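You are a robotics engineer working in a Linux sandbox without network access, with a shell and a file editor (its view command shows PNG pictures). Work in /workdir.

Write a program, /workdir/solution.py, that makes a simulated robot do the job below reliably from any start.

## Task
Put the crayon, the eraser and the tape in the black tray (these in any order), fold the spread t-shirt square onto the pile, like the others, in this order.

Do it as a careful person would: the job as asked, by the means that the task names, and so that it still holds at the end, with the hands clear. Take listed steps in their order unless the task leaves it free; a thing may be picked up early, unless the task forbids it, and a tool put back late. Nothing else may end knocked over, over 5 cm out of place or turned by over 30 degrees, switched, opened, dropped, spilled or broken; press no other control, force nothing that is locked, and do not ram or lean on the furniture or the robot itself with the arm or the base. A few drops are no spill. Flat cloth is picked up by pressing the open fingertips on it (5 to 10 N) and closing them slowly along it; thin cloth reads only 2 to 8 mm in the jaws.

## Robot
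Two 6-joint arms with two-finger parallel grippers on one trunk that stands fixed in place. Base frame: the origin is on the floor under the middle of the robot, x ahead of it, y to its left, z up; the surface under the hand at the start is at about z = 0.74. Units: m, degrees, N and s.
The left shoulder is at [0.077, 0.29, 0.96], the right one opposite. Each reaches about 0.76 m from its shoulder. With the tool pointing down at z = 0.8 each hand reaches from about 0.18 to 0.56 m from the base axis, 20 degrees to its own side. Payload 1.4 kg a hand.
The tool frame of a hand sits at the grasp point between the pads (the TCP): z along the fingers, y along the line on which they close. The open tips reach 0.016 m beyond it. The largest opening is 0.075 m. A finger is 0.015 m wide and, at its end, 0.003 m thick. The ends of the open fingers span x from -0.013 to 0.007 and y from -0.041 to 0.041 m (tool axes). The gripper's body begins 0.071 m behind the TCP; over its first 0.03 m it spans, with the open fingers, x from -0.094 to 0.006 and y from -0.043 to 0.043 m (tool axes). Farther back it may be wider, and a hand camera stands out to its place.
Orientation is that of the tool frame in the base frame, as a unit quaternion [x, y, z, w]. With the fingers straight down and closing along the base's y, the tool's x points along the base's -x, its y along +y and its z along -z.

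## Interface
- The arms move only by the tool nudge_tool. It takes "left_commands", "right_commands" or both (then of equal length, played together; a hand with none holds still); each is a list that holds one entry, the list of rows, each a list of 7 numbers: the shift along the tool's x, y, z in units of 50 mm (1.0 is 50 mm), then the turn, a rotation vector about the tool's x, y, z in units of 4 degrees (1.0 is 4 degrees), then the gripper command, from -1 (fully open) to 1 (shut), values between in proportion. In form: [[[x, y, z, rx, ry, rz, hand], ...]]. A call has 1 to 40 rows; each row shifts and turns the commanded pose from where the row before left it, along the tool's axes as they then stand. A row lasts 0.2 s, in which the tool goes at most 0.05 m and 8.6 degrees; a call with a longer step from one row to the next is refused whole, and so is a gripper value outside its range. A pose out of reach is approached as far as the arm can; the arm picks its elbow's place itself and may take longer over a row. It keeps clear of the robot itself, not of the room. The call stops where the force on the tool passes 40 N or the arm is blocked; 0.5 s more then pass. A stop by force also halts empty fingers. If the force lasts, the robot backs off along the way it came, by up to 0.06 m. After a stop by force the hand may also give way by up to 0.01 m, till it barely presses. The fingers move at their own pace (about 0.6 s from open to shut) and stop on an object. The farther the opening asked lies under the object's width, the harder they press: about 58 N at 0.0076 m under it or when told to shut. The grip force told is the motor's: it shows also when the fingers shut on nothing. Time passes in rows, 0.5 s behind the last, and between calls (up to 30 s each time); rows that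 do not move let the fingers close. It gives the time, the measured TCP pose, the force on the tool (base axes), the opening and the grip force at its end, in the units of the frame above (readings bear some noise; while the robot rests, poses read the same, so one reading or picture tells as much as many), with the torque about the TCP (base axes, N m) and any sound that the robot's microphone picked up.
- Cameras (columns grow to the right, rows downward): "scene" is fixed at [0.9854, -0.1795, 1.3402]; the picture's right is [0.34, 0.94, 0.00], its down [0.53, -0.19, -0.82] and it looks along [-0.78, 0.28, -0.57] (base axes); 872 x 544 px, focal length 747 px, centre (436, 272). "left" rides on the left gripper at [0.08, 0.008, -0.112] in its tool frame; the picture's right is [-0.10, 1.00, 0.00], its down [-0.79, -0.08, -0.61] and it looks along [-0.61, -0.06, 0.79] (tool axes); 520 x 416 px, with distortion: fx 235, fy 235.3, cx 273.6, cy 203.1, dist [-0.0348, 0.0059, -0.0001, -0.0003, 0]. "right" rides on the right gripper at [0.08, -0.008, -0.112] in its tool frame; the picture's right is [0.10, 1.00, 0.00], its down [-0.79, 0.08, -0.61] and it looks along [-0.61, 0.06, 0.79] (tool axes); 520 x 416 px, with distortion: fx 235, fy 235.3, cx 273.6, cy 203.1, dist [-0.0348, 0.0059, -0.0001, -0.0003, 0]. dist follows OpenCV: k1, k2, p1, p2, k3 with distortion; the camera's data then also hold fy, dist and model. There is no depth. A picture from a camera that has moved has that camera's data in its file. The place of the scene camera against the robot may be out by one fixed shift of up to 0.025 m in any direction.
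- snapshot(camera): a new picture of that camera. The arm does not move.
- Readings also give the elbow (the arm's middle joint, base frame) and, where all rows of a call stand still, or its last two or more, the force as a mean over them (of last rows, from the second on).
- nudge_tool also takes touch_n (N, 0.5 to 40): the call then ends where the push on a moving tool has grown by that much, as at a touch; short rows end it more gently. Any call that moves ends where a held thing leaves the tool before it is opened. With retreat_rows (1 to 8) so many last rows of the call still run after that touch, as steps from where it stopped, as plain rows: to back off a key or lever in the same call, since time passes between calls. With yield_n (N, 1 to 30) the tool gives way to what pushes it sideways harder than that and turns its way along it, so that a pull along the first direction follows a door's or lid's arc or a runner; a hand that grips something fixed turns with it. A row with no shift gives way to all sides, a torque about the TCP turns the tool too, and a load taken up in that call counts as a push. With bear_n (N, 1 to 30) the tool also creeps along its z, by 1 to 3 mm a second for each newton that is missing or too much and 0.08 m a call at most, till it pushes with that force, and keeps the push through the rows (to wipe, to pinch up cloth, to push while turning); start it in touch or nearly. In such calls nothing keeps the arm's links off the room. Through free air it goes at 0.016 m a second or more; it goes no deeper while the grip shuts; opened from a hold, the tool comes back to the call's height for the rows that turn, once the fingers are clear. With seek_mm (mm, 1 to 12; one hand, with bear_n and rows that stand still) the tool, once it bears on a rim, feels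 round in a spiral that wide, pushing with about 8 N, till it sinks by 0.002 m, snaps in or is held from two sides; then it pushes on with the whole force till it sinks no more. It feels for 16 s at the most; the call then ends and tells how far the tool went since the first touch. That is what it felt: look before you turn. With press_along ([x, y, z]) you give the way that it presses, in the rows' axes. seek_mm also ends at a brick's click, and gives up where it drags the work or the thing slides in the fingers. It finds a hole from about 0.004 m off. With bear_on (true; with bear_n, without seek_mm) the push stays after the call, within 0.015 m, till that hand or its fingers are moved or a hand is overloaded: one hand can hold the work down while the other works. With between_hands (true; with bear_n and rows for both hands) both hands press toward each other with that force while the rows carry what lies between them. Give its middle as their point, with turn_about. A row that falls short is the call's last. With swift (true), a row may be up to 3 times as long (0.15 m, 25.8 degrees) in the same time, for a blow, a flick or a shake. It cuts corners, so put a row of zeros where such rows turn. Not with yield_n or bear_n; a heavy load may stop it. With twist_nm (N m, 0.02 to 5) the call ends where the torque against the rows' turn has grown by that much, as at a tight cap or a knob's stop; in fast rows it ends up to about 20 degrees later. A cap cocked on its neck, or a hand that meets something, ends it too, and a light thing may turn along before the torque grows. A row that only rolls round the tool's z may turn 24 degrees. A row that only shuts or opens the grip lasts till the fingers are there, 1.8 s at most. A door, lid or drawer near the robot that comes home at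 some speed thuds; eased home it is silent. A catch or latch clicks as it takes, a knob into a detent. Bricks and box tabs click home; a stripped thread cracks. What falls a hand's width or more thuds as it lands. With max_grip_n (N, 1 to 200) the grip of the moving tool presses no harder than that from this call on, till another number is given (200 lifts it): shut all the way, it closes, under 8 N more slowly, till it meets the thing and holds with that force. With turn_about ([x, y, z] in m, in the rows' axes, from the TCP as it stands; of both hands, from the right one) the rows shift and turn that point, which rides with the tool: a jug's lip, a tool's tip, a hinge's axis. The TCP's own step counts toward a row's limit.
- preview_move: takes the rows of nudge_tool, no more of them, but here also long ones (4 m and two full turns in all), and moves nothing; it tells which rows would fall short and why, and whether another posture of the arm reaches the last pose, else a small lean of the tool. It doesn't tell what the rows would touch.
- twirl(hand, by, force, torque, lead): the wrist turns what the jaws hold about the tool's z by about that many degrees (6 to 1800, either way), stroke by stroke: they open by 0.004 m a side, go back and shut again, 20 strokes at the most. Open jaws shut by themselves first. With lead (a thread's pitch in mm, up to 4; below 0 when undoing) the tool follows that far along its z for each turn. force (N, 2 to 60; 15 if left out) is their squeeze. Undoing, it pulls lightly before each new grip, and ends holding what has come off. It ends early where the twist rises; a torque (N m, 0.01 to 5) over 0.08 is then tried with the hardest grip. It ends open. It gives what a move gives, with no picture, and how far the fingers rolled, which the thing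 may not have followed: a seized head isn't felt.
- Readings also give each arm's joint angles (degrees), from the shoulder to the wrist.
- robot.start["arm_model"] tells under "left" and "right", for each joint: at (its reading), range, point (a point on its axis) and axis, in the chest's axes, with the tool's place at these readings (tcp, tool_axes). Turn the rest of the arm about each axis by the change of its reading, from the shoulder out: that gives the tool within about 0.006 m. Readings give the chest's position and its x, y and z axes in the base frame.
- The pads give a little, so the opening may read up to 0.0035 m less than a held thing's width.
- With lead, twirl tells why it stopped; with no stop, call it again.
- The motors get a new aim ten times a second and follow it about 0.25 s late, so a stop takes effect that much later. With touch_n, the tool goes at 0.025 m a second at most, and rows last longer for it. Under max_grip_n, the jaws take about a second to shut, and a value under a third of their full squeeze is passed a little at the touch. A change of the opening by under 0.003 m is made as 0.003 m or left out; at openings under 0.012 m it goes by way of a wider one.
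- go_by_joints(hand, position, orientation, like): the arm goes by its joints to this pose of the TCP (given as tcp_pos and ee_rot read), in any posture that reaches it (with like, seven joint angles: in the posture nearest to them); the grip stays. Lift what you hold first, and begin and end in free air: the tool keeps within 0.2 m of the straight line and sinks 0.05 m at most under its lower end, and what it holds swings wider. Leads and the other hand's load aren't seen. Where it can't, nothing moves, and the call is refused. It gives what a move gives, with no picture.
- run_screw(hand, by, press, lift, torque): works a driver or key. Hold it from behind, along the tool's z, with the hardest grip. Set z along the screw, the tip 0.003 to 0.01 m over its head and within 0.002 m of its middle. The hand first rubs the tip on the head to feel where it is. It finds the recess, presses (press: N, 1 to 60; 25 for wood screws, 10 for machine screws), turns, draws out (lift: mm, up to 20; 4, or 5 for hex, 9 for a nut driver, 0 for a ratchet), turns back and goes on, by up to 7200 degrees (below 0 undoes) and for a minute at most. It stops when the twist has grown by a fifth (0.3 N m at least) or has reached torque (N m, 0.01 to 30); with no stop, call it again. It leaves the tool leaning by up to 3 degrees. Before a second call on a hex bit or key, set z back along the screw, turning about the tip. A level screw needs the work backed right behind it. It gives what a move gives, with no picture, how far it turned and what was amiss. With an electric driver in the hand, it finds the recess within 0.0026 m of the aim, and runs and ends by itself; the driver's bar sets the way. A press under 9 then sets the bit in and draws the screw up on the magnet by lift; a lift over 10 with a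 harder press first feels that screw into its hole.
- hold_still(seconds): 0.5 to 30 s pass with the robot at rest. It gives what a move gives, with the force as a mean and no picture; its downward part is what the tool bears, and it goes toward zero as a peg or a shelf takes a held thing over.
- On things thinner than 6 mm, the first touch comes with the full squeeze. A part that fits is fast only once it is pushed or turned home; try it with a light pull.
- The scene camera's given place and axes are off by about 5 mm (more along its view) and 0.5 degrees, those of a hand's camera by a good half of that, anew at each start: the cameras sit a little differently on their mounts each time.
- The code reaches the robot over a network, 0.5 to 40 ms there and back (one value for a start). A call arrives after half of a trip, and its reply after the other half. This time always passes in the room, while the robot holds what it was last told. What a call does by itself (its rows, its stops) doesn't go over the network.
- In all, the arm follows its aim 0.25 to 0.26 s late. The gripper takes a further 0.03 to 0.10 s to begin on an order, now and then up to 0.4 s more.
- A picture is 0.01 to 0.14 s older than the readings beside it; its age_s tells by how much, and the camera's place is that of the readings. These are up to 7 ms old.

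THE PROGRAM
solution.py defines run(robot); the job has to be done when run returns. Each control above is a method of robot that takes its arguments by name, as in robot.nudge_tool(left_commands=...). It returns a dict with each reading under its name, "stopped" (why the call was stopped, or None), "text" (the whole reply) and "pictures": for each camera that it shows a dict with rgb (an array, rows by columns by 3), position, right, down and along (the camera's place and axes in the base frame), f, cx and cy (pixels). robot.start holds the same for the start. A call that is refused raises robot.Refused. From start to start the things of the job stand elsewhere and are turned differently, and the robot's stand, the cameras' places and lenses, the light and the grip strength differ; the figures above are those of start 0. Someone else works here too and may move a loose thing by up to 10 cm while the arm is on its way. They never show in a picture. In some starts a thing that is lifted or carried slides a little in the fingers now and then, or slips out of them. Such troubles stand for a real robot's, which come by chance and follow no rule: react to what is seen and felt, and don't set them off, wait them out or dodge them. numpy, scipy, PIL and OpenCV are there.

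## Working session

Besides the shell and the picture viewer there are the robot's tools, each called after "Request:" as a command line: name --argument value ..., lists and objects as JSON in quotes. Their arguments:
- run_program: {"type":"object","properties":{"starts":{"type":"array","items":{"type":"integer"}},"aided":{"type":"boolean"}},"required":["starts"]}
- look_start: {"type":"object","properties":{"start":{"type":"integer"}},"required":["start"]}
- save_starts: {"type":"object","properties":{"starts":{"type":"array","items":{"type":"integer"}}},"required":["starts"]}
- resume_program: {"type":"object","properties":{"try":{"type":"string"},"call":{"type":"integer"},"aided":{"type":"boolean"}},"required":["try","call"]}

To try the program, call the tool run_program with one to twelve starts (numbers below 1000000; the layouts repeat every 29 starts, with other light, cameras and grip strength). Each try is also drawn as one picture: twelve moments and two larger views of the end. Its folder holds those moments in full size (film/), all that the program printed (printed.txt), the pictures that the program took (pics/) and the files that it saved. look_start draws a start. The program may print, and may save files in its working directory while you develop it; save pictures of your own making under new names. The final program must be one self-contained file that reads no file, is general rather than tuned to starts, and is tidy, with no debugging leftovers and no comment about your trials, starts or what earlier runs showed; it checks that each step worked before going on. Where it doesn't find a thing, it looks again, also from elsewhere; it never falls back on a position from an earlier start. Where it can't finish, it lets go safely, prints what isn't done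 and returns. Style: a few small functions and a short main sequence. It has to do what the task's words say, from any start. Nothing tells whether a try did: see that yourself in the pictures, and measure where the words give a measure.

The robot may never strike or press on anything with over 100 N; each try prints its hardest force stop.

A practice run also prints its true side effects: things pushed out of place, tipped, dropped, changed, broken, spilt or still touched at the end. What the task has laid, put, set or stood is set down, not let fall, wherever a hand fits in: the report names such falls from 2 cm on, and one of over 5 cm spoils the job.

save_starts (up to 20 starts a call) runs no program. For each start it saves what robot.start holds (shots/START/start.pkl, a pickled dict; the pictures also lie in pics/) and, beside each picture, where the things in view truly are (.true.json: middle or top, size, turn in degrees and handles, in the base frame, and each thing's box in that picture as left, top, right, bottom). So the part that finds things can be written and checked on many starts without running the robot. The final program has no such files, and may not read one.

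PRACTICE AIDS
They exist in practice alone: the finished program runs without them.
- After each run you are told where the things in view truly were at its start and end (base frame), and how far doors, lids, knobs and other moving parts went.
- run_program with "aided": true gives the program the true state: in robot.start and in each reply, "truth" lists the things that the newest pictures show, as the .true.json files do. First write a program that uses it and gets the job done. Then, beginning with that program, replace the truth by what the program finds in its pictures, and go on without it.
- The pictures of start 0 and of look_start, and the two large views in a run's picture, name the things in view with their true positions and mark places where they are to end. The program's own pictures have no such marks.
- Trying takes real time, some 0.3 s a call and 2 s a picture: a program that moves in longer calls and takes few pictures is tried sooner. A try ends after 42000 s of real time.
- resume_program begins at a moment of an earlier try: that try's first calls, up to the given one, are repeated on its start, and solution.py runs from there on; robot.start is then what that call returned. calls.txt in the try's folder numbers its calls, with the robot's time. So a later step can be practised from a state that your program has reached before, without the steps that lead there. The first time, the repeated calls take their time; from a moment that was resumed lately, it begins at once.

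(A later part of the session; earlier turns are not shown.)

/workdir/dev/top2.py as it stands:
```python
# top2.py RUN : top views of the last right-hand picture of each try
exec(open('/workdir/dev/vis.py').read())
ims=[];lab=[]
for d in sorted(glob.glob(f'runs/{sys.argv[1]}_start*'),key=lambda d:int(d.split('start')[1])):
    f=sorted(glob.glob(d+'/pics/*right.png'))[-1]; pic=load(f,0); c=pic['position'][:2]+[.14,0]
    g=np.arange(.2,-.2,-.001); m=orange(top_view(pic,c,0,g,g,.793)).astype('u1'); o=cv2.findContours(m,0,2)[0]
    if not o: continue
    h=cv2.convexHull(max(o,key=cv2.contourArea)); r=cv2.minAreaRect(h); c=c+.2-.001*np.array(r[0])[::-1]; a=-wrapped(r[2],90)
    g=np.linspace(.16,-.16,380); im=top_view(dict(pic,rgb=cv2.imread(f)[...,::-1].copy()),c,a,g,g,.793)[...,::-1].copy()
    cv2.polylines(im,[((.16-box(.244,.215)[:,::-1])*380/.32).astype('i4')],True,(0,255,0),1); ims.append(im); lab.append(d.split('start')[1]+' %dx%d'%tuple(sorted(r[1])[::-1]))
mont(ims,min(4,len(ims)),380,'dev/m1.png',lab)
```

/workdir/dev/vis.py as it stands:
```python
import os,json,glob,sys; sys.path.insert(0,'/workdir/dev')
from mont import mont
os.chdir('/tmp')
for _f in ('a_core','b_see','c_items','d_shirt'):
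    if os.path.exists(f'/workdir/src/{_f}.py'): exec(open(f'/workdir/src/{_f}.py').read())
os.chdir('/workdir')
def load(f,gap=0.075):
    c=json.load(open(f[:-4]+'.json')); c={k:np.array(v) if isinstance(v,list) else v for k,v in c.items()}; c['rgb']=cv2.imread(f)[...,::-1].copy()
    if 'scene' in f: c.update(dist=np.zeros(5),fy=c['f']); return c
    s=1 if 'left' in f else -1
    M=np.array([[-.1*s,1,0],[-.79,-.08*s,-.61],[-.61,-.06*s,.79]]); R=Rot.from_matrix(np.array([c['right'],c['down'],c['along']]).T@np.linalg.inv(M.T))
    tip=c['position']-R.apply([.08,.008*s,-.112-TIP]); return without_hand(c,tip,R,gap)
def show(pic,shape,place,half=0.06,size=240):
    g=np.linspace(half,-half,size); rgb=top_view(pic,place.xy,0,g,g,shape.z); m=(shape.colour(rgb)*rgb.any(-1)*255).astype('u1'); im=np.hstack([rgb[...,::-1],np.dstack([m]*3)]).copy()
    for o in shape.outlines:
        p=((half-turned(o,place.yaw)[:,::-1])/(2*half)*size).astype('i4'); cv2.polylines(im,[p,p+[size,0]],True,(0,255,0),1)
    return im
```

View /workdir/dev/m1.png

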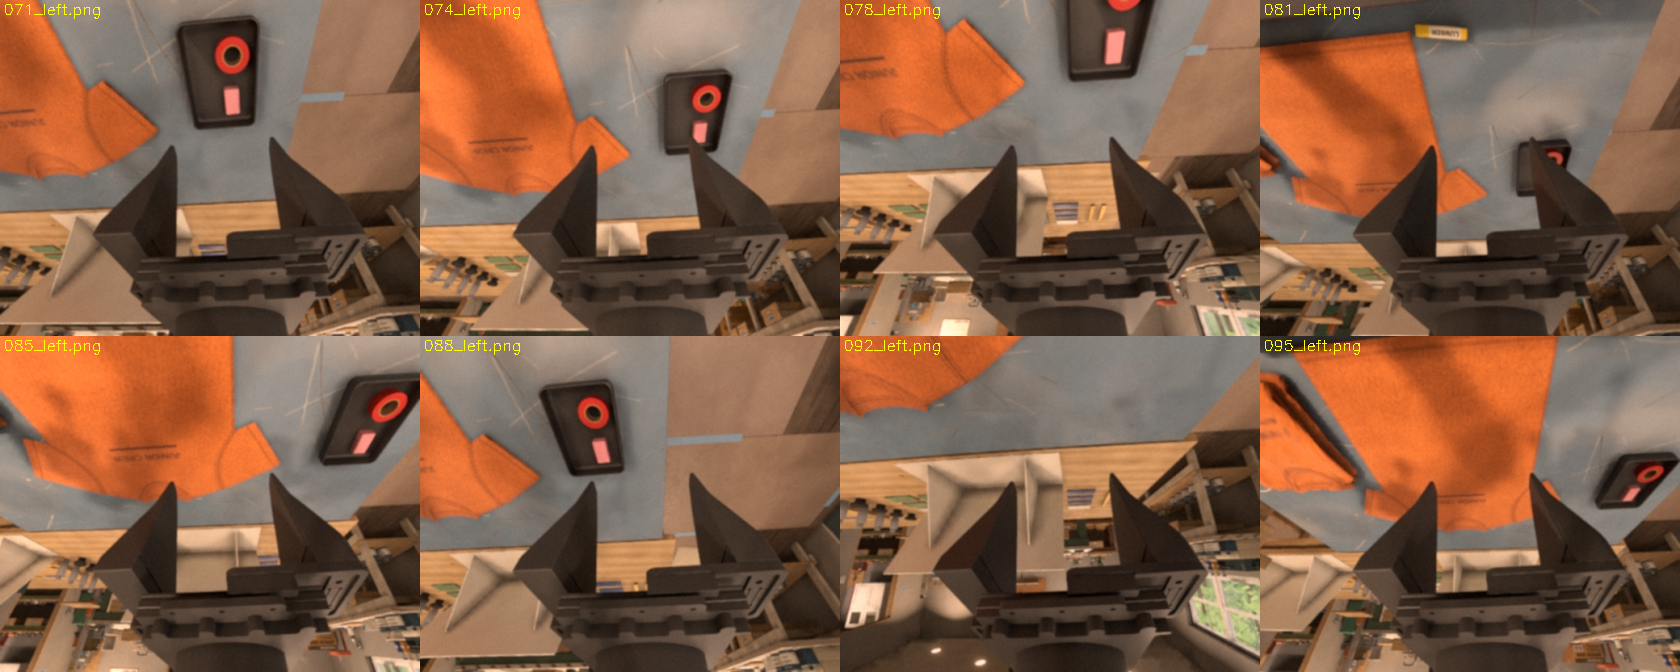

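```bash
cd /workdir && ls && wc -l src/* && cat src/a_core.py src/b_see.py
```

```text
__pycache__
dev
log.txt
pics
runs
shots
solution.py
src
src_017
src_018
src_019
src_020
src_022
src_023
src_024
src_025
start0
  207 src/a_core.py
  110 src/b_see.py
  219 src/c_items.py
  239 src/d_shirt.py
   16 src/y_dev.py
   30 src/z_all.py
   27 src/z_beam.py
   35 src/z_exp.py
   30 src/z_items.py
   30 src/z_shirt.py
   52 src/z_stage.py
  995 total
"""Puts the crayon, the eraser and the tape in the black tray, then folds the t-shirt onto its pile."""
import re
from collections import namedtuple

import cv2
import numpy as np
from scipy.spatial.transform import Rotation as Rot

TABLE = 0.74
TIP = 0.012                                   # from the TCP to the middle of the fingertips
OPEN = 0.075
SHOULDER = {"left": np.array([0.06, 0.30]), "right": np.array([0.06, -0.30])}
BEAM = 0.145                                  # near the table, the hands have to stay ahead of the robot's beam
BOTH = tuple(SHOULDER)
UP = np.array([0.0, 0.0, 1.0])


class Failed(Exception):
    """A step could not be done."""


# ---------------------------------------------------------------- geometry

def heading(deg):
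    return np.array([np.cos(np.radians(deg)), np.sin(np.radians(deg))])


def angle_of(v):
    return np.degrees(np.arctan2(v[1], v[0]))


def wrapped(deg, period=360):
    return (deg + period / 2) % period - period / 2


def turned(xy, deg):
    return np.asarray(xy) @ np.array([heading(deg), heading(deg + 90)])


def at(xy, z):
    return np.array([xy[0], xy[1], z])


def tool(yaw=0.0, pitch=0.0, roll=0.0, spin=0.0):
    """Fingers down. Pitch swings the tips along the yaw's heading, roll to its left; spin is about the fingers."""
    down = Rot.from_quat([0, 1, 0, 0]) * Rot.from_euler("z", spin, degrees=True)
    return Rot.from_euler("ZYX", [yaw, -pitch, roll], degrees=True) * down


def reachable(hand, tip, turns):
    """For each tool orientation: can the arm put its fingertips at tip, with its joints clear of their ends?"""
    axes = turns.as_matrix().reshape(-1, 3, 3)
    x, z = axes[:, :, 0], axes[:, :, 2]
    wrist = tip - (0.1665 + TIP) * z - 0.044 * x
    out = wrist[:, :2] - SHOULDER[hand]
    radius = np.linalg.norm(out, axis=1)
    out = np.c_[out / radius[:, None], np.zeros(len(out))]
    pitch = np.arctan2((z * out).sum(1), z[:, 2]) % (2 * np.pi)
    r, h = radius - 0.02 - 0.074 * np.sin(pitch), wrist[:, 2] - 0.96 - 0.074 * np.cos(pitch)
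    bend = np.arccos(np.clip((r * r + h * h - 0.264 ** 2 - 0.2523 ** 2) / (2 * 0.264 * 0.2523), -1, 1))
    upper = np.arctan2(r, h) - np.arctan2(0.2523 * np.sin(bend), 0.264 + 0.2523 * np.cos(bend))
    wrist_pitch = np.degrees(pitch - upper - bend) - 13.8
    level = np.cos(pitch)[:, None] * out - np.sin(pitch)[:, None] * UP
    wrist_roll = np.degrees(np.arctan2((np.cross(level, x) * z).sum(1), (level * x).sum(1)))
    wrist_yaw = np.degrees(np.arcsin(np.clip((np.cross(UP, out) * z).sum(1), -1, 1)))
    return ((bend > np.radians(22)) & (bend < np.radians(155)) & (np.abs(wrist_pitch) < 84)
            & (np.abs(wrist_yaw) < 80) & (np.abs(wrist_roll) < 116))


def leaned(hand, tip, turn, most=90):
    """The orientation, leaned just as far as the arm needs, or None."""
    if reachable(hand, tip, turn)[0]:
        return turn
    steps = np.arange(-most, most + 1, 1 if most < 30 else 2)
    leans = np.array([[a, b, 0] for a in steps for b in steps])
    turns = Rot.from_rotvec(leans[np.argsort(np.linalg.norm(leans, axis=1))], degrees=True) * turn
    good = np.flatnonzero(reachable(hand, tip, turns))
    return turns[int(good[0])] if len(good) else None


def facing(hand, point, distance, yaw=0.0):
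    """The most upright pose, jaws open and camera ahead of the beam, whose fingers point at the point from afar."""
    point = np.maximum(point, [BEAM + 0.1, -1, 0])
    for pitch in range(0, 70, 3):
        tip = point - distance * tool(yaw, pitch).apply(UP)
        if reachable(hand, tip, tool(yaw, pitch))[0]:
            return tip, tool(yaw, pitch), OPEN
    return point + distance * UP, tool(yaw), OPEN


def way_round(hand, tip, start, goal):
    """The rotation vector between two orientations that keeps the camera from passing the wrist's blocked far side."""
    twist = (goal * start.inv()).as_rotvec()
    angle, halfway = np.linalg.norm(twist), Rot.from_rotvec(twist / 2) * start
    blocked = angle > np.radians(120) and halfway.apply([1, 0, 0])[:2] @ (tip[:2] - SHOULDER[hand]) > 0
    return twist * (1 - 2 * np.pi / angle) if blocked else twist


def straight_rows(starts, goals, step):
    """As few equal rows as keep every hand's steps short enough, each leaned into the arm's reach."""
    count = 1
    for most in (20,) * 4 + (0,) * 20:
        paths, worst = {}, 0
        for hand, (tip1, turn1, gap1) in goals.items():
            tip0, turn0, gap0 = starts[hand]
            twist = way_round(hand, (tip0 + tip1) / 2, turn0, turn1)
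            rows = [starts[hand]]
            for t in np.arange(1, count + 1) / count:
                tip = tip0 + t * (tip1 - tip0)
                turn = Rot.from_rotvec(t * twist) * turn0
                turn = leaned(hand, tip, turn, most) or turn
                worst = max(worst, np.linalg.norm(tip - rows[-1][0]) / step,
                            np.degrees((turn * rows[-1][1].inv()).magnitude()) / 8.3)
                rows.append((tip, turn, gap0 + t * (gap1 - gap0)))
            paths[hand] = rows[1:]
        if worst <= 1:
            return paths
        count = int(np.ceil(count * (worst if count == 1 else min(worst, 1.25))))


# ---------------------------------------------------------------- moving

class Arms:
    """Both arms, steered by the poses of their fingertips in the base frame."""

    def __init__(self, robot):
        self.robot, self.now = robot, robot.start
        self.aim = {hand: self.pose(hand) for hand in BOTH}
        self.gap = {hand: min(OPEN, self.opening(hand)) for hand in BOTH}

    def pose(self, hand):
        turn = Rot.from_quat(self.now[hand + "_ee_rot"])
        return np.array(self.now[hand + "_tcp_pos"]) + TIP * turn.apply(UP), turn

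    def tip(self, hand):
        return self.pose(hand)[0]

    def opening(self, hand):
        return self.now[hand + "_opening"]

    def look(self, hand):
        """A smoothed picture from the hand's camera, black where the hand hides the view."""
        self.now = self.robot.hold_still(seconds=0.5)
        picture = self.robot.snapshot(camera=hand)["pictures"][hand]
        return without_hand(picture, *self.pose(hand), self.opening(hand))

    def play(self, paths, **options):
        """Runs up to 40 rows of (tip, turn, gap) for each hand. Tells how many of them ran, or None after a stop."""
        commands = {}
        for hand, path in paths.items():
            rows = []
            for tip, turn, gap in path[:40]:
                old_tip, old = self.aim[hand]
                shift = old.inv().apply(tip - old_tip - TIP * (turn.apply(UP) - old.apply(UP)))
                twist = (old.inv() * turn).as_rotvec(degrees=True)
                rows.append([*(shift / 0.05).tolist(), *(twist / 4).tolist(), round(1 - 2 * gap / OPEN, 4)])
                self.aim[hand], self.gap[hand] = (tip, turn), gap
            commands[hand + "_commands"] = [rows]
        self.now = self.robot.nudge_tool(**commands, **options)
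        trace(self, paths, options)  # DEV
        short = re.search(r"out of reach[^\n]*?row (\d+)", self.now["text"])
        for hand in paths:
            if short or self.now["stopped"]:
                self.aim[hand] = self.pose(hand)
            elif np.linalg.norm(self.tip(hand) - self.aim[hand][0]) > 0.005:
                self.aim[hand] = (self.tip(hand), self.aim[hand][1])
        return None if self.now["stopped"] else int(short.group(1)) if short else len(rows)

    def move(self, *keys, step=0.045, **options):
        """Goes straight from key to key, each a {hand: (tip, turn) or (tip, turn, gap)}. False after a stop."""
        for _ in range(4):
            last = {hand: (*self.aim[hand], self.gap[hand]) for hand in keys[0]}
            paths = {hand: [] for hand in last}
            for key in keys:
                goals = {hand: (np.array(tip), leaned(hand, np.array(tip), turn) or turn, (*gap, last[hand][2])[0])
                         for hand, (tip, turn, *gap) in key.items()}
                for hand, rows in straight_rows(last, goals, step).items():
                    paths[hand] += rows
                    last[hand] = rows[-1]
            done = self.play(paths, **options)
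            if done is None:
                return False
            keys = [dict(zip(paths, rows)) for rows in zip(*paths.values())][done:]
            if not keys:
                break
        return True

    def shift(self, hands, by, **options):
        return self.move({hand: (self.aim[hand][0] + by, self.aim[hand][1]) for hand in hands}, **options)

    def lower(self, hand, z):
        """Goes down to that height or onto what is there, and tells how far above it the tips are.

        The joints' friction can feel like a touch, so only a second stop at the same height counts.
        """
        goal = (at(self.aim[hand][0], z), self.aim[hand][1])
        stops = []
        while len(stops) < 5 and not self.move({hand: goal}, step=0.01, touch_n=8):
            stops.append(self.tip(hand)[2])
            if stops[-1] < z + 0.005 or len(stops) > 1 and stops[-2] - stops[-1] < 0.004:
                break
        return self.tip(hand)[2] - z

    def jaws(self, hands, gap, **options):
        self.play({hand: [(*self.aim[hand], gap)] for hand in hands}, **options)


# ---------------------------------------------------------------- seeing

CELL = 0.002
Shape = namedtuple("Shape", "outlines z height band colour")
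Place = namedtuple("Place", "xy yaw score")


def project(picture, points):
    """Pixel columns and rows of points in the base frame; -1 where they lie out of view."""
    rays = points - picture["position"]
    depth = np.maximum(rays @ picture["along"], 1e-3)
    x, y = rays @ picture["right"] / depth, rays @ picture["down"] / depth
    r2 = np.minimum(x * x + y * y, 4)
    scale = 1 + picture["dist"][0] * r2 + picture["dist"][1] * r2 * r2
    u, v = picture["f"] * x * scale + picture["cx"], picture["fy"] * y * scale + picture["cy"]
    return np.where(r2 < 4, u, -1).astype("f4"), np.where(r2 < 4, v, -1).astype("f4")


def without_hand(picture, tip, turn, gap):
    rgb = np.maximum(cv2.GaussianBlur(picture["rgb"], (0, 0), 0.8), 1)
    sections = ((0.007, (-0.015, 0.01), (-0.003, 0.007)), (-0.074, (-0.06, 0.012), (-0.004, 0.036)))
    finger = np.array([(x, gap / 2 + y, z) for z, xs, ys in sections for x in xs for y in ys])
    body = np.array([(0.014, y, z) for y in (-0.06, 0.06) for z in (-0.07, -0.085)])
    for part in (finger, finger * [1, -1, 1], body):
        pixels = np.column_stack(project(picture, tip + turn.apply(part))).astype(int)
        cv2.fillConvexPoly(rgb, cv2.convexHull(pixels), 0)
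    rgb[pixels[:, 1].min() + 30:] = 0
    return dict(picture, rgb=rgb)


def top_view(picture, middle, yaw, along, across, z):
    """The picture's colours on a level grid: its rows go along the yaw's heading, its columns to the left of it."""
    xy = middle + turned(np.stack(np.meshgrid(along, across, indexing="ij"), -1), yaw)
    points = np.dstack([xy, np.full(xy.shape[:2], z)])
    return cv2.remap(picture["rgb"], *project(picture, points), cv2.INTER_NEAREST)


def tinted(red_over_green, green_over_blue):
    """A test for the colours whose two log ratios lie within these bounds."""
    def test(rgb):
        r, g, b = np.moveaxis(np.log(rgb + 3.0), -1, 0)
        return ((red_over_green[0] < r - g) & (r - g < red_over_green[1])
                & (green_over_blue[0] < g - b) & (g - b < green_over_blue[1]))
    return test


def dark(rgb):
    light = rgb.sum(-1, dtype=float) + 1
    plain = np.percentile(light[light > 1], 70) if (light > 1).any() else 1
    return np.clip((np.log(plain / light) - 0.3) / 0.4, 0, 1)


def glaring(channel):
    return channel > 246


def pink(rgb):
    patches = tinted((0.2, 0.66), (-0.3, 0.17))(rgb) | glaring(rgb[..., 0]) & tinted((0.035, 0.66), (-0.3, 0.06))(rgb)
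    return cv2.morphologyEx((patches & (dark(rgb) < 1)).astype("u1"), cv2.MORPH_OPEN, np.ones((3, 3)))


def orange(rgb):
    return tinted((0.36, 1), (0.36, 2))(rgb) | glaring(rgb[..., 0]) & tinted((0.22, 1), (0.28, 2))(rgb)


def yellow_and_cream(rgb):
    narrow_and_bright = cv2.morphologyEx(rgb[..., 0], cv2.MORPH_TOPHAT, np.ones((17, 17))) > 20
    cream = (tinted((-0.1, 0.17), (0.06, 3))(rgb) | glaring(rgb[..., 1])) & narrow_and_bright
    return np.maximum(0.65 * cream, tinted((-0.1, 0.36), (0.85, 3))(rgb))


def box(length, width, middle=(0, 0)):
    return np.array([[1, 1], [1, -1], [-1, -1], [-1, 1]]) * [length / 2, width / 2] + middle


def mirrored(half):
    return np.vstack([half, np.multiply(half, [1, -1])[::-1]])


def fit(picture, shape, near, radius, yaws, window=None, seen=0.7):
    """The place within radius of near where the shape's colour best fills its outline and ends there.

    Only the outline within window of the shape's origin counts, and that share of it has to be in view.
    """
    smear = shape.height * (near - picture["position"][:2]) / (picture["position"][2] - shape.z)
    size = np.linalg.norm(np.vstack(shape.outlines), axis=1).max() + np.linalg.norm(smear) / 2 + shape.band
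    half = int((window or size) / CELL) + 1
    offsets = np.arange(-int(radius / CELL), int(radius / CELL) + 1) * CELL
    axis = np.arange(-half - len(offsets) // 2, half + len(offsets) // 2 + 1) * CELL
    rgb = top_view(picture, near, 0, axis, axis, shape.z)
    visible = rgb.any(-1).astype("f4")
    colour = shape.colour(rgb).astype("f4") * visible
    brush = cv2.getStructuringElement(cv2.MORPH_ELLIPSE, (2 * round(shape.band / CELL) + 1,) * 2)
    best = Place(near, 0, 0)
    for yaw in yaws:
        inside = np.zeros((2 * half + 1,) * 2, "u1")
        for outline in shape.outlines:
            for offset in np.linspace(-smear / 2, smear / 2, 5):
                corners = 16 * ((turned(outline, yaw) + offset)[:, ::-1] / CELL + half)
                cv2.fillPoly(inside, [corners.round().astype("i4")], 1, shift=4)
        score = -0.02 * np.hypot(offsets[:, None], offsets) / radius
        for sign, band in ((1, inside - cv2.erode(inside, brush)), (-1, cv2.dilate(inside, brush) - inside)):
            cover, filled = (cv2.matchTemplate(image, band.astype("f4"), cv2.TM_CCORR) for image in (visible, colour))
            score += np.where(cover > seen * band.sum(), sign * filled / np.maximum(cover, 1), -1)
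        row, column = np.unravel_index(score.argmax(), score.shape)
        if score[row, column] > best.score:
            best = Place(near + offsets[[row, column]], float(yaw), score[row, column])
    return best
```

```bash
cd /workdir && cat src/c_items.py src/z_all.py
```

```text
# ---------------------------------------------------------------- the small things

Item = namedtuple("Item", "shape yaws length width slot")
Grasp = namedtuple("Grasp", "yaw pitch back")
RING = np.array([0.0235 * heading(deg) for deg in range(0, 360, 15)])
ITEMS = {
    "tape": Item(Shape([RING], TABLE + 0.01, 0.019, 0.008, tinted((0.6, 3), (-0.4, 0.36))),
                 [0], 0.047, 0.047, (-0.04, 0.008)),
    "eraser": Item(Shape([box(0.044, 0.023)], TABLE + 0.009, 0.014, 0.01, pink),
                   range(0, 180, 5), 0.045, 0.024, (0.03, 0.018)),
    "crayon": Item(Shape([box(0.075, 0.016)], TABLE + 0.009, 0.014, 0.008, yellow_and_cream),
                   range(0, 180, 5), 0.075, 0.016, (0.024, -0.022)),
}
TRAY = Shape([box(0.16, 0.11)], TABLE + 0.016, 0.022, 0.016, dark)
TRAY_INSIDE = np.array([0.075, 0.05])
CARRY = TABLE + 0.054                         # the fingertips' height with a thing just clear of the tray's rim
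LOOKOUTS = np.array([(0.4, 0.15), (0.56, 0.18), (0.26, 0.12), (0.45, 0), (0.45, 0.33), (0.72, 0.12), (0.3, -0.08)])


def search(arms, hand, name, shape, yaws, lookouts, least, distance=0.22, radius=0.2, **options):
    """Looks at one spot after another till the hand's camera shows the thing clearly; else takes a fair match."""
    places = []
    for xy in lookouts:
        arms.move({hand: facing(hand, at(xy, TABLE), distance)})
        picture = arms.look(hand)
        rough = fit(picture, shape, xy, radius, yaws, **options)
        places.append(fit(picture, shape, rough.xy, 0.02, yaws, **options))
        note("search", name, xy, places[-1])  # DEV
        if places[-1].score > least:
            break
    best = max(places, key=lambda place: place.score)
    if best.score < 0.7 * least:
        raise Failed(f"the {name} was not found")
    return best


def slot_in(tray, item):
    yaw = wrapped(tray.yaw, 180)
    return tray.xy + turned(item.slot, yaw), yaw


def beyond(tray, points):
    """How far the points lie outside the tray's floor; below 0 inside."""
    return (np.abs(turned(points - tray.xy, -tray.yaw)) - TRAY_INSIDE).max(-1)


def lies_in(tray, item, place):
    return beyond(tray, turned(np.vstack(item.shape.outlines), place.yaw) + place.xy).max() < 0.01


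def clear_of_wall(tray, xy, yaw, gap):
    fingers = beyond(tray, xy + turned(box(0.012, gap), yaw))
    return fingers.min() > 0.008 or fingers.max() < 0


def clutter(picture, xy, yaw, gap):
    """The share of the ground under the open fingers that is not bare table."""
    across = np.outer([-1, 1], gap / 2 + np.arange(0, 0.012, CELL)).ravel()
    rgb = top_view(picture, xy, yaw, np.arange(-0.012, 0.013, CELL), across, TABLE + 0.004)
    return 1 - tinted((-1, 0.15), (-1, 0.25))(rgb).mean()


def plan_grasp(picture, item, place, tray, aimed):
    """The most upright grasp, close to the one aimed at, that also reaches the thing's slot in the tray, or None."""
    slot, slot_yaw = slot_in(tray, item)
    wanted = aimed.yaw if aimed else angle_of(place.xy - SHOULDER["left"])
    plans = []
    for yaw in place.yaw + np.arange(0, 360, 15 if len(item.yaws) == 1 else 180):
        cost = abs(wrapped(yaw - wanted)) / 6 + 100 * clutter(picture, place.xy, yaw, item.width + 0.02)
        for back in {0, max(0, (item.length - item.width) / 2 - 0.004)}:
            if not clear_of_wall(tray, place.xy - back * heading(yaw), yaw, item.width + 0.024):
                continue
            for pitch in sorted(range(-30, 44, 2), key=abs):
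                outline = tool(yaw, pitch).apply([(0.08, 0, -0.156), (0, 0.08, -0.1), (0, -0.08, -0.1)])
                if place.xy[0] + outline[:, 0].min() > BEAM + 0.02 and all(
                        reachable("left", at(xy - (back - 0.004) * heading(deg), z), tool(deg, pitch))[0]
                        for xy, deg in ((place.xy, yaw), (slot, slot_yaw)) for z in (TABLE + 0.008, CARRY)):
                    plans.append((cost + abs(pitch) + 3 * max(0, pitch - 30) + 600 * back, Grasp(yaw, pitch, back)))
                    break
    return min(plans)[1] if plans else None


def draw_in(arms, item, xy, tray):
    """Takes a thing at the edge of the arm's reach by its near end and draws it closer, the camera off the tray."""
    outward = angle_of(xy - SHOULDER["left"])
    yaw = outward + 20 * np.sign(wrapped(angle_of(tray.xy - SHOULDER["left"]) - outward))
    turn, gap = tool(yaw, 44), min(OPEN, item.width + 0.04)
    while not reachable("left", at(xy, TABLE + 0.016), turn)[0]:
        xy = xy - 0.004 * heading(outward)
    arms.move({"left": (at(xy, TABLE + 0.05), turn, gap)})
    arms.lower("left", TABLE + 0.005)
    arms.jaws(["left"], 0, max_grip_n=15)
    arms.move({"left": (at(xy - 0.1 * heading(yaw), arms.tip("left")[2] + 0.004), turn)}, step=0.015)
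    arms.lower("left", TABLE + 0.009)
    arms.jaws(["left"], gap)
    arms.shift(["left"], 0.06 * UP)


def rake(arms, xy, by):
    """Puts the shut fingertips on a thing and slides it by that much."""
    while (turn := leaned("left", at(xy, TABLE + 0.012), tool(), most=38)) is None:
        xy = xy + 0.005 * heading(angle_of(LOOKOUTS[0] - xy))
    arms.jaws(["left"], 0)
    arms.move({"left": (at(xy, TABLE + 0.06), turn)})
    arms.lower("left", TABLE + 0.016)
    arms.shift(["left"], at(by, 0), step=0.008, bear_n=3, press_along=turn.inv().apply(-UP).tolist())
    arms.move({"left": (arms.tip("left") + 0.05 * UP, turn)})


def free(arms, item, xy, tray):
    """Shifts a thing that can't be gripped where it lies: off the rim into the tray, else to open ground in reach."""
    def awkward(goal):
        return np.linalg.norm(goal - LOOKOUTS[0]) + 3 * max(0, 0.07 - beyond(tray, goal))

    if beyond(tray, xy) < 0:
        rake(arms, xy, 0.02 * heading(angle_of(tray.xy - xy)))
    elif np.linalg.norm(xy - SHOULDER["left"]) > 0.58:
        draw_in(arms, item, xy, tray)
    else:
        rake(arms, xy, min((xy + 0.07 * heading(deg) for deg in range(0, 360, 15)), key=awkward) - xy)


def holding(arms):
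    return arms.opening("left") > 0.007


def pick_up(arms, item, place, tray):
    """Closes in on the thing by the hand's camera and lifts it. Gives the grasp, or None if the hand is empty."""
    gap, grasp, from_above = min(OPEN, item.width + 0.024), None, None
    pose = facing("left", at(place.xy, TABLE + 0.008), 0.11)
    for _ in range(4):
        arms.move({"left": pose})
        picture = arms.look("left")
        last, place = place, fit(picture, item.shape, place.xy, 0.06, item.yaws)
        if place.score < 0.3:
            return None
        from_above = from_above or place
        aimed, grasp = grasp, plan_grasp(picture, item, place, tray, grasp)
        note("close", place, grasp)  # DEV
        if grasp is None:
            return free(arms, item, from_above.xy, tray)
        tip, turn = place.xy - grasp.back * heading(grasp.yaw), tool(grasp.yaw, grasp.pitch)
        if aimed and np.linalg.norm(place.xy - last.xy) < 0.012 and abs(wrapped(grasp.yaw - aimed.yaw)) < 20:
            break
        pose = at(tip, TABLE + 0.012) - 0.032 * turn.apply(UP), turn, OPEN
    arms.move({"left": (at(tip, TABLE + 0.036), turn, gap)})
    if np.linalg.norm(arms.tip("left")[:2] - tip) > 0.012 or arms.lower("left", TABLE + 0.009) > 0.008:
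        arms.move({"left": (at(arms.tip("left"), TABLE + 0.06), turn)})
        return free(arms, item, from_above.xy, tray)
    arms.jaws(["left"], 0, max_grip_n=15)
    gripped = item.shape.height - 0.004 < arms.opening("left") < item.width + 0.007
    if not gripped:
        arms.jaws(["left"], gap)
    arms.move({"left": (at(tip, CARRY), turn)}, step=0.025)
    return grasp if gripped and holding(arms) else None


def set_down(arms, item, tray, grasp):
    """Carries the thing low to the tray, takes a last look at the rim, lowers it till it stands and lets go."""
    def carry(xy, yaw):
        tip, turn = arms.aim["left"]
        if tip[2] < CARRY - 0.005:
            arms.move({"left": (at(tip, CARRY), turn)})
        arms.move({"left": (at(xy, CARRY), tool(yaw, grasp.pitch))}, step=0.03)
        return holding(arms)

    for _ in range(3):
        yaw = wrapped(tray.yaw, 180)
        if not carry(tray.xy - 0.045 * heading(yaw), yaw):
            break
        picture, last = arms.look("left"), tray
        fits = (fit(picture, TRAY, tray.xy, 0.12, tray.yaw + np.arange(-by, by + 1, 2), seen=0.4) for by in (4, 30))
        tray = next((place for place in fits if place.score > 0.55), last)
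        note("tray", tray)  # DEV
        if np.linalg.norm(tray.xy - last.xy) < 0.02:
            slot, yaw = slot_in(tray, item)
            if not carry(slot - grasp.back * heading(yaw), yaw) or arms.lower("left", TABLE + 0.009) < 0.014:
                break
    if holding(arms):
        arms.lower("left", TABLE + 0.009)
    arms.jaws(["left"], min(OPEN, max(item.width, arms.opening("left")) + 0.008))
    arms.shift(["left"], 0.06 * UP, step=0.02)


def find_tray(arms, lookouts):
    """The tray's place, taken from right above it, and the picture that shows it."""
    for _ in range(3):
        tray = search(arms, "left", "tray", TRAY, range(0, 180, 4), lookouts, 0.58)
        arms.move({"left": facing("left", at(tray.xy, TABLE), 0.2, wrapped(tray.yaw, 180) / 2)})
        picture = arms.look("left")
        tray = fit(picture, TRAY, tray.xy, 0.06, range(0, 180, 2))
        note("over tray", tray)  # DEV
        if tray.score > 0.58:
            return tray, picture
    raise Failed("the tray was not found")


def fill_tray(arms):
    """Fetches things till one look at the tray shows all three inside."""
    lookouts = LOOKOUTS
    for tries_left in reversed(range(15)):
        tray, picture = find_tray(arms, lookouts)
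        lookouts = [tray.xy, *LOOKOUTS]
        places = {name: fit(picture, item.shape, tray.xy, 0.08, item.yaws, seen=0.5) for name, item in ITEMS.items()}
        seen = [name for name in ITEMS if places[name].score > 0.3]
        missing = [name for name in seen if not lies_in(tray, ITEMS[name], places[name])]
        missing += [name for name in ITEMS if name not in seen]
        note("in tray", places, missing)  # DEV
        if not missing:
            return
        if not tries_left:
            raise Failed(" and ".join(missing) + " could not be put in the tray")
        item = ITEMS[missing[0]]
        place = search(arms, "left", missing[0], item.shape, item.yaws, LOOKOUTS, 0.4, seen=0.85)
        grasp = pick_up(arms, item, place, tray)
        if grasp:
            set_down(arms, item, tray, grasp)


# ---------------------------------------------------------------- the job

PARKED = {"left": (np.array([0.33, 0.25, 0.97]), tool(), OPEN),
          "right": (np.array([0.33, -0.45, 0.97]), tool(-20), OPEN)}


def clear_hands(arms):
    """Lowers what the hands still hold, lets go of it and draws them up and back."""
    laden = [hand for hand in BOTH if arms.gap[hand] < arms.opening(hand) - 0.001]
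    if laden:
        arms.move({hand: (at(arms.tip(hand), TABLE + 0.012), arms.aim[hand][1]) for hand in laden},
                  step=0.02, touch_n=12)
        let_go(arms, laden)
    for hand in ("right", "left"):
        arms.move({hand: (at(arms.tip(hand), PARKED[hand][0][2]), arms.aim[hand][1])}, {hand: PARKED[hand]})


def run(robot):
    arms = Arms(robot)
    steps = [(fill_tray, "putting the crayon, the eraser and the tape in the tray"),
             (fold_shirt, "folding the t-shirt neatly onto the pile")]
    try:
        arms.move({"right": PARKED["right"]})
        while steps:
            steps[0][0](arms)
            steps.pop(0)
    except (Failed, robot.Refused) as trouble:
        print(f"Not done: {'; '.join(words for _, words in steps)} ({trouble})")
    clear_hands(arms)
    truth(arms, 'end')  # DEV
```

```bash
cd /workdir && python3 dev/top2.py 034
```

```text
(no output)
```

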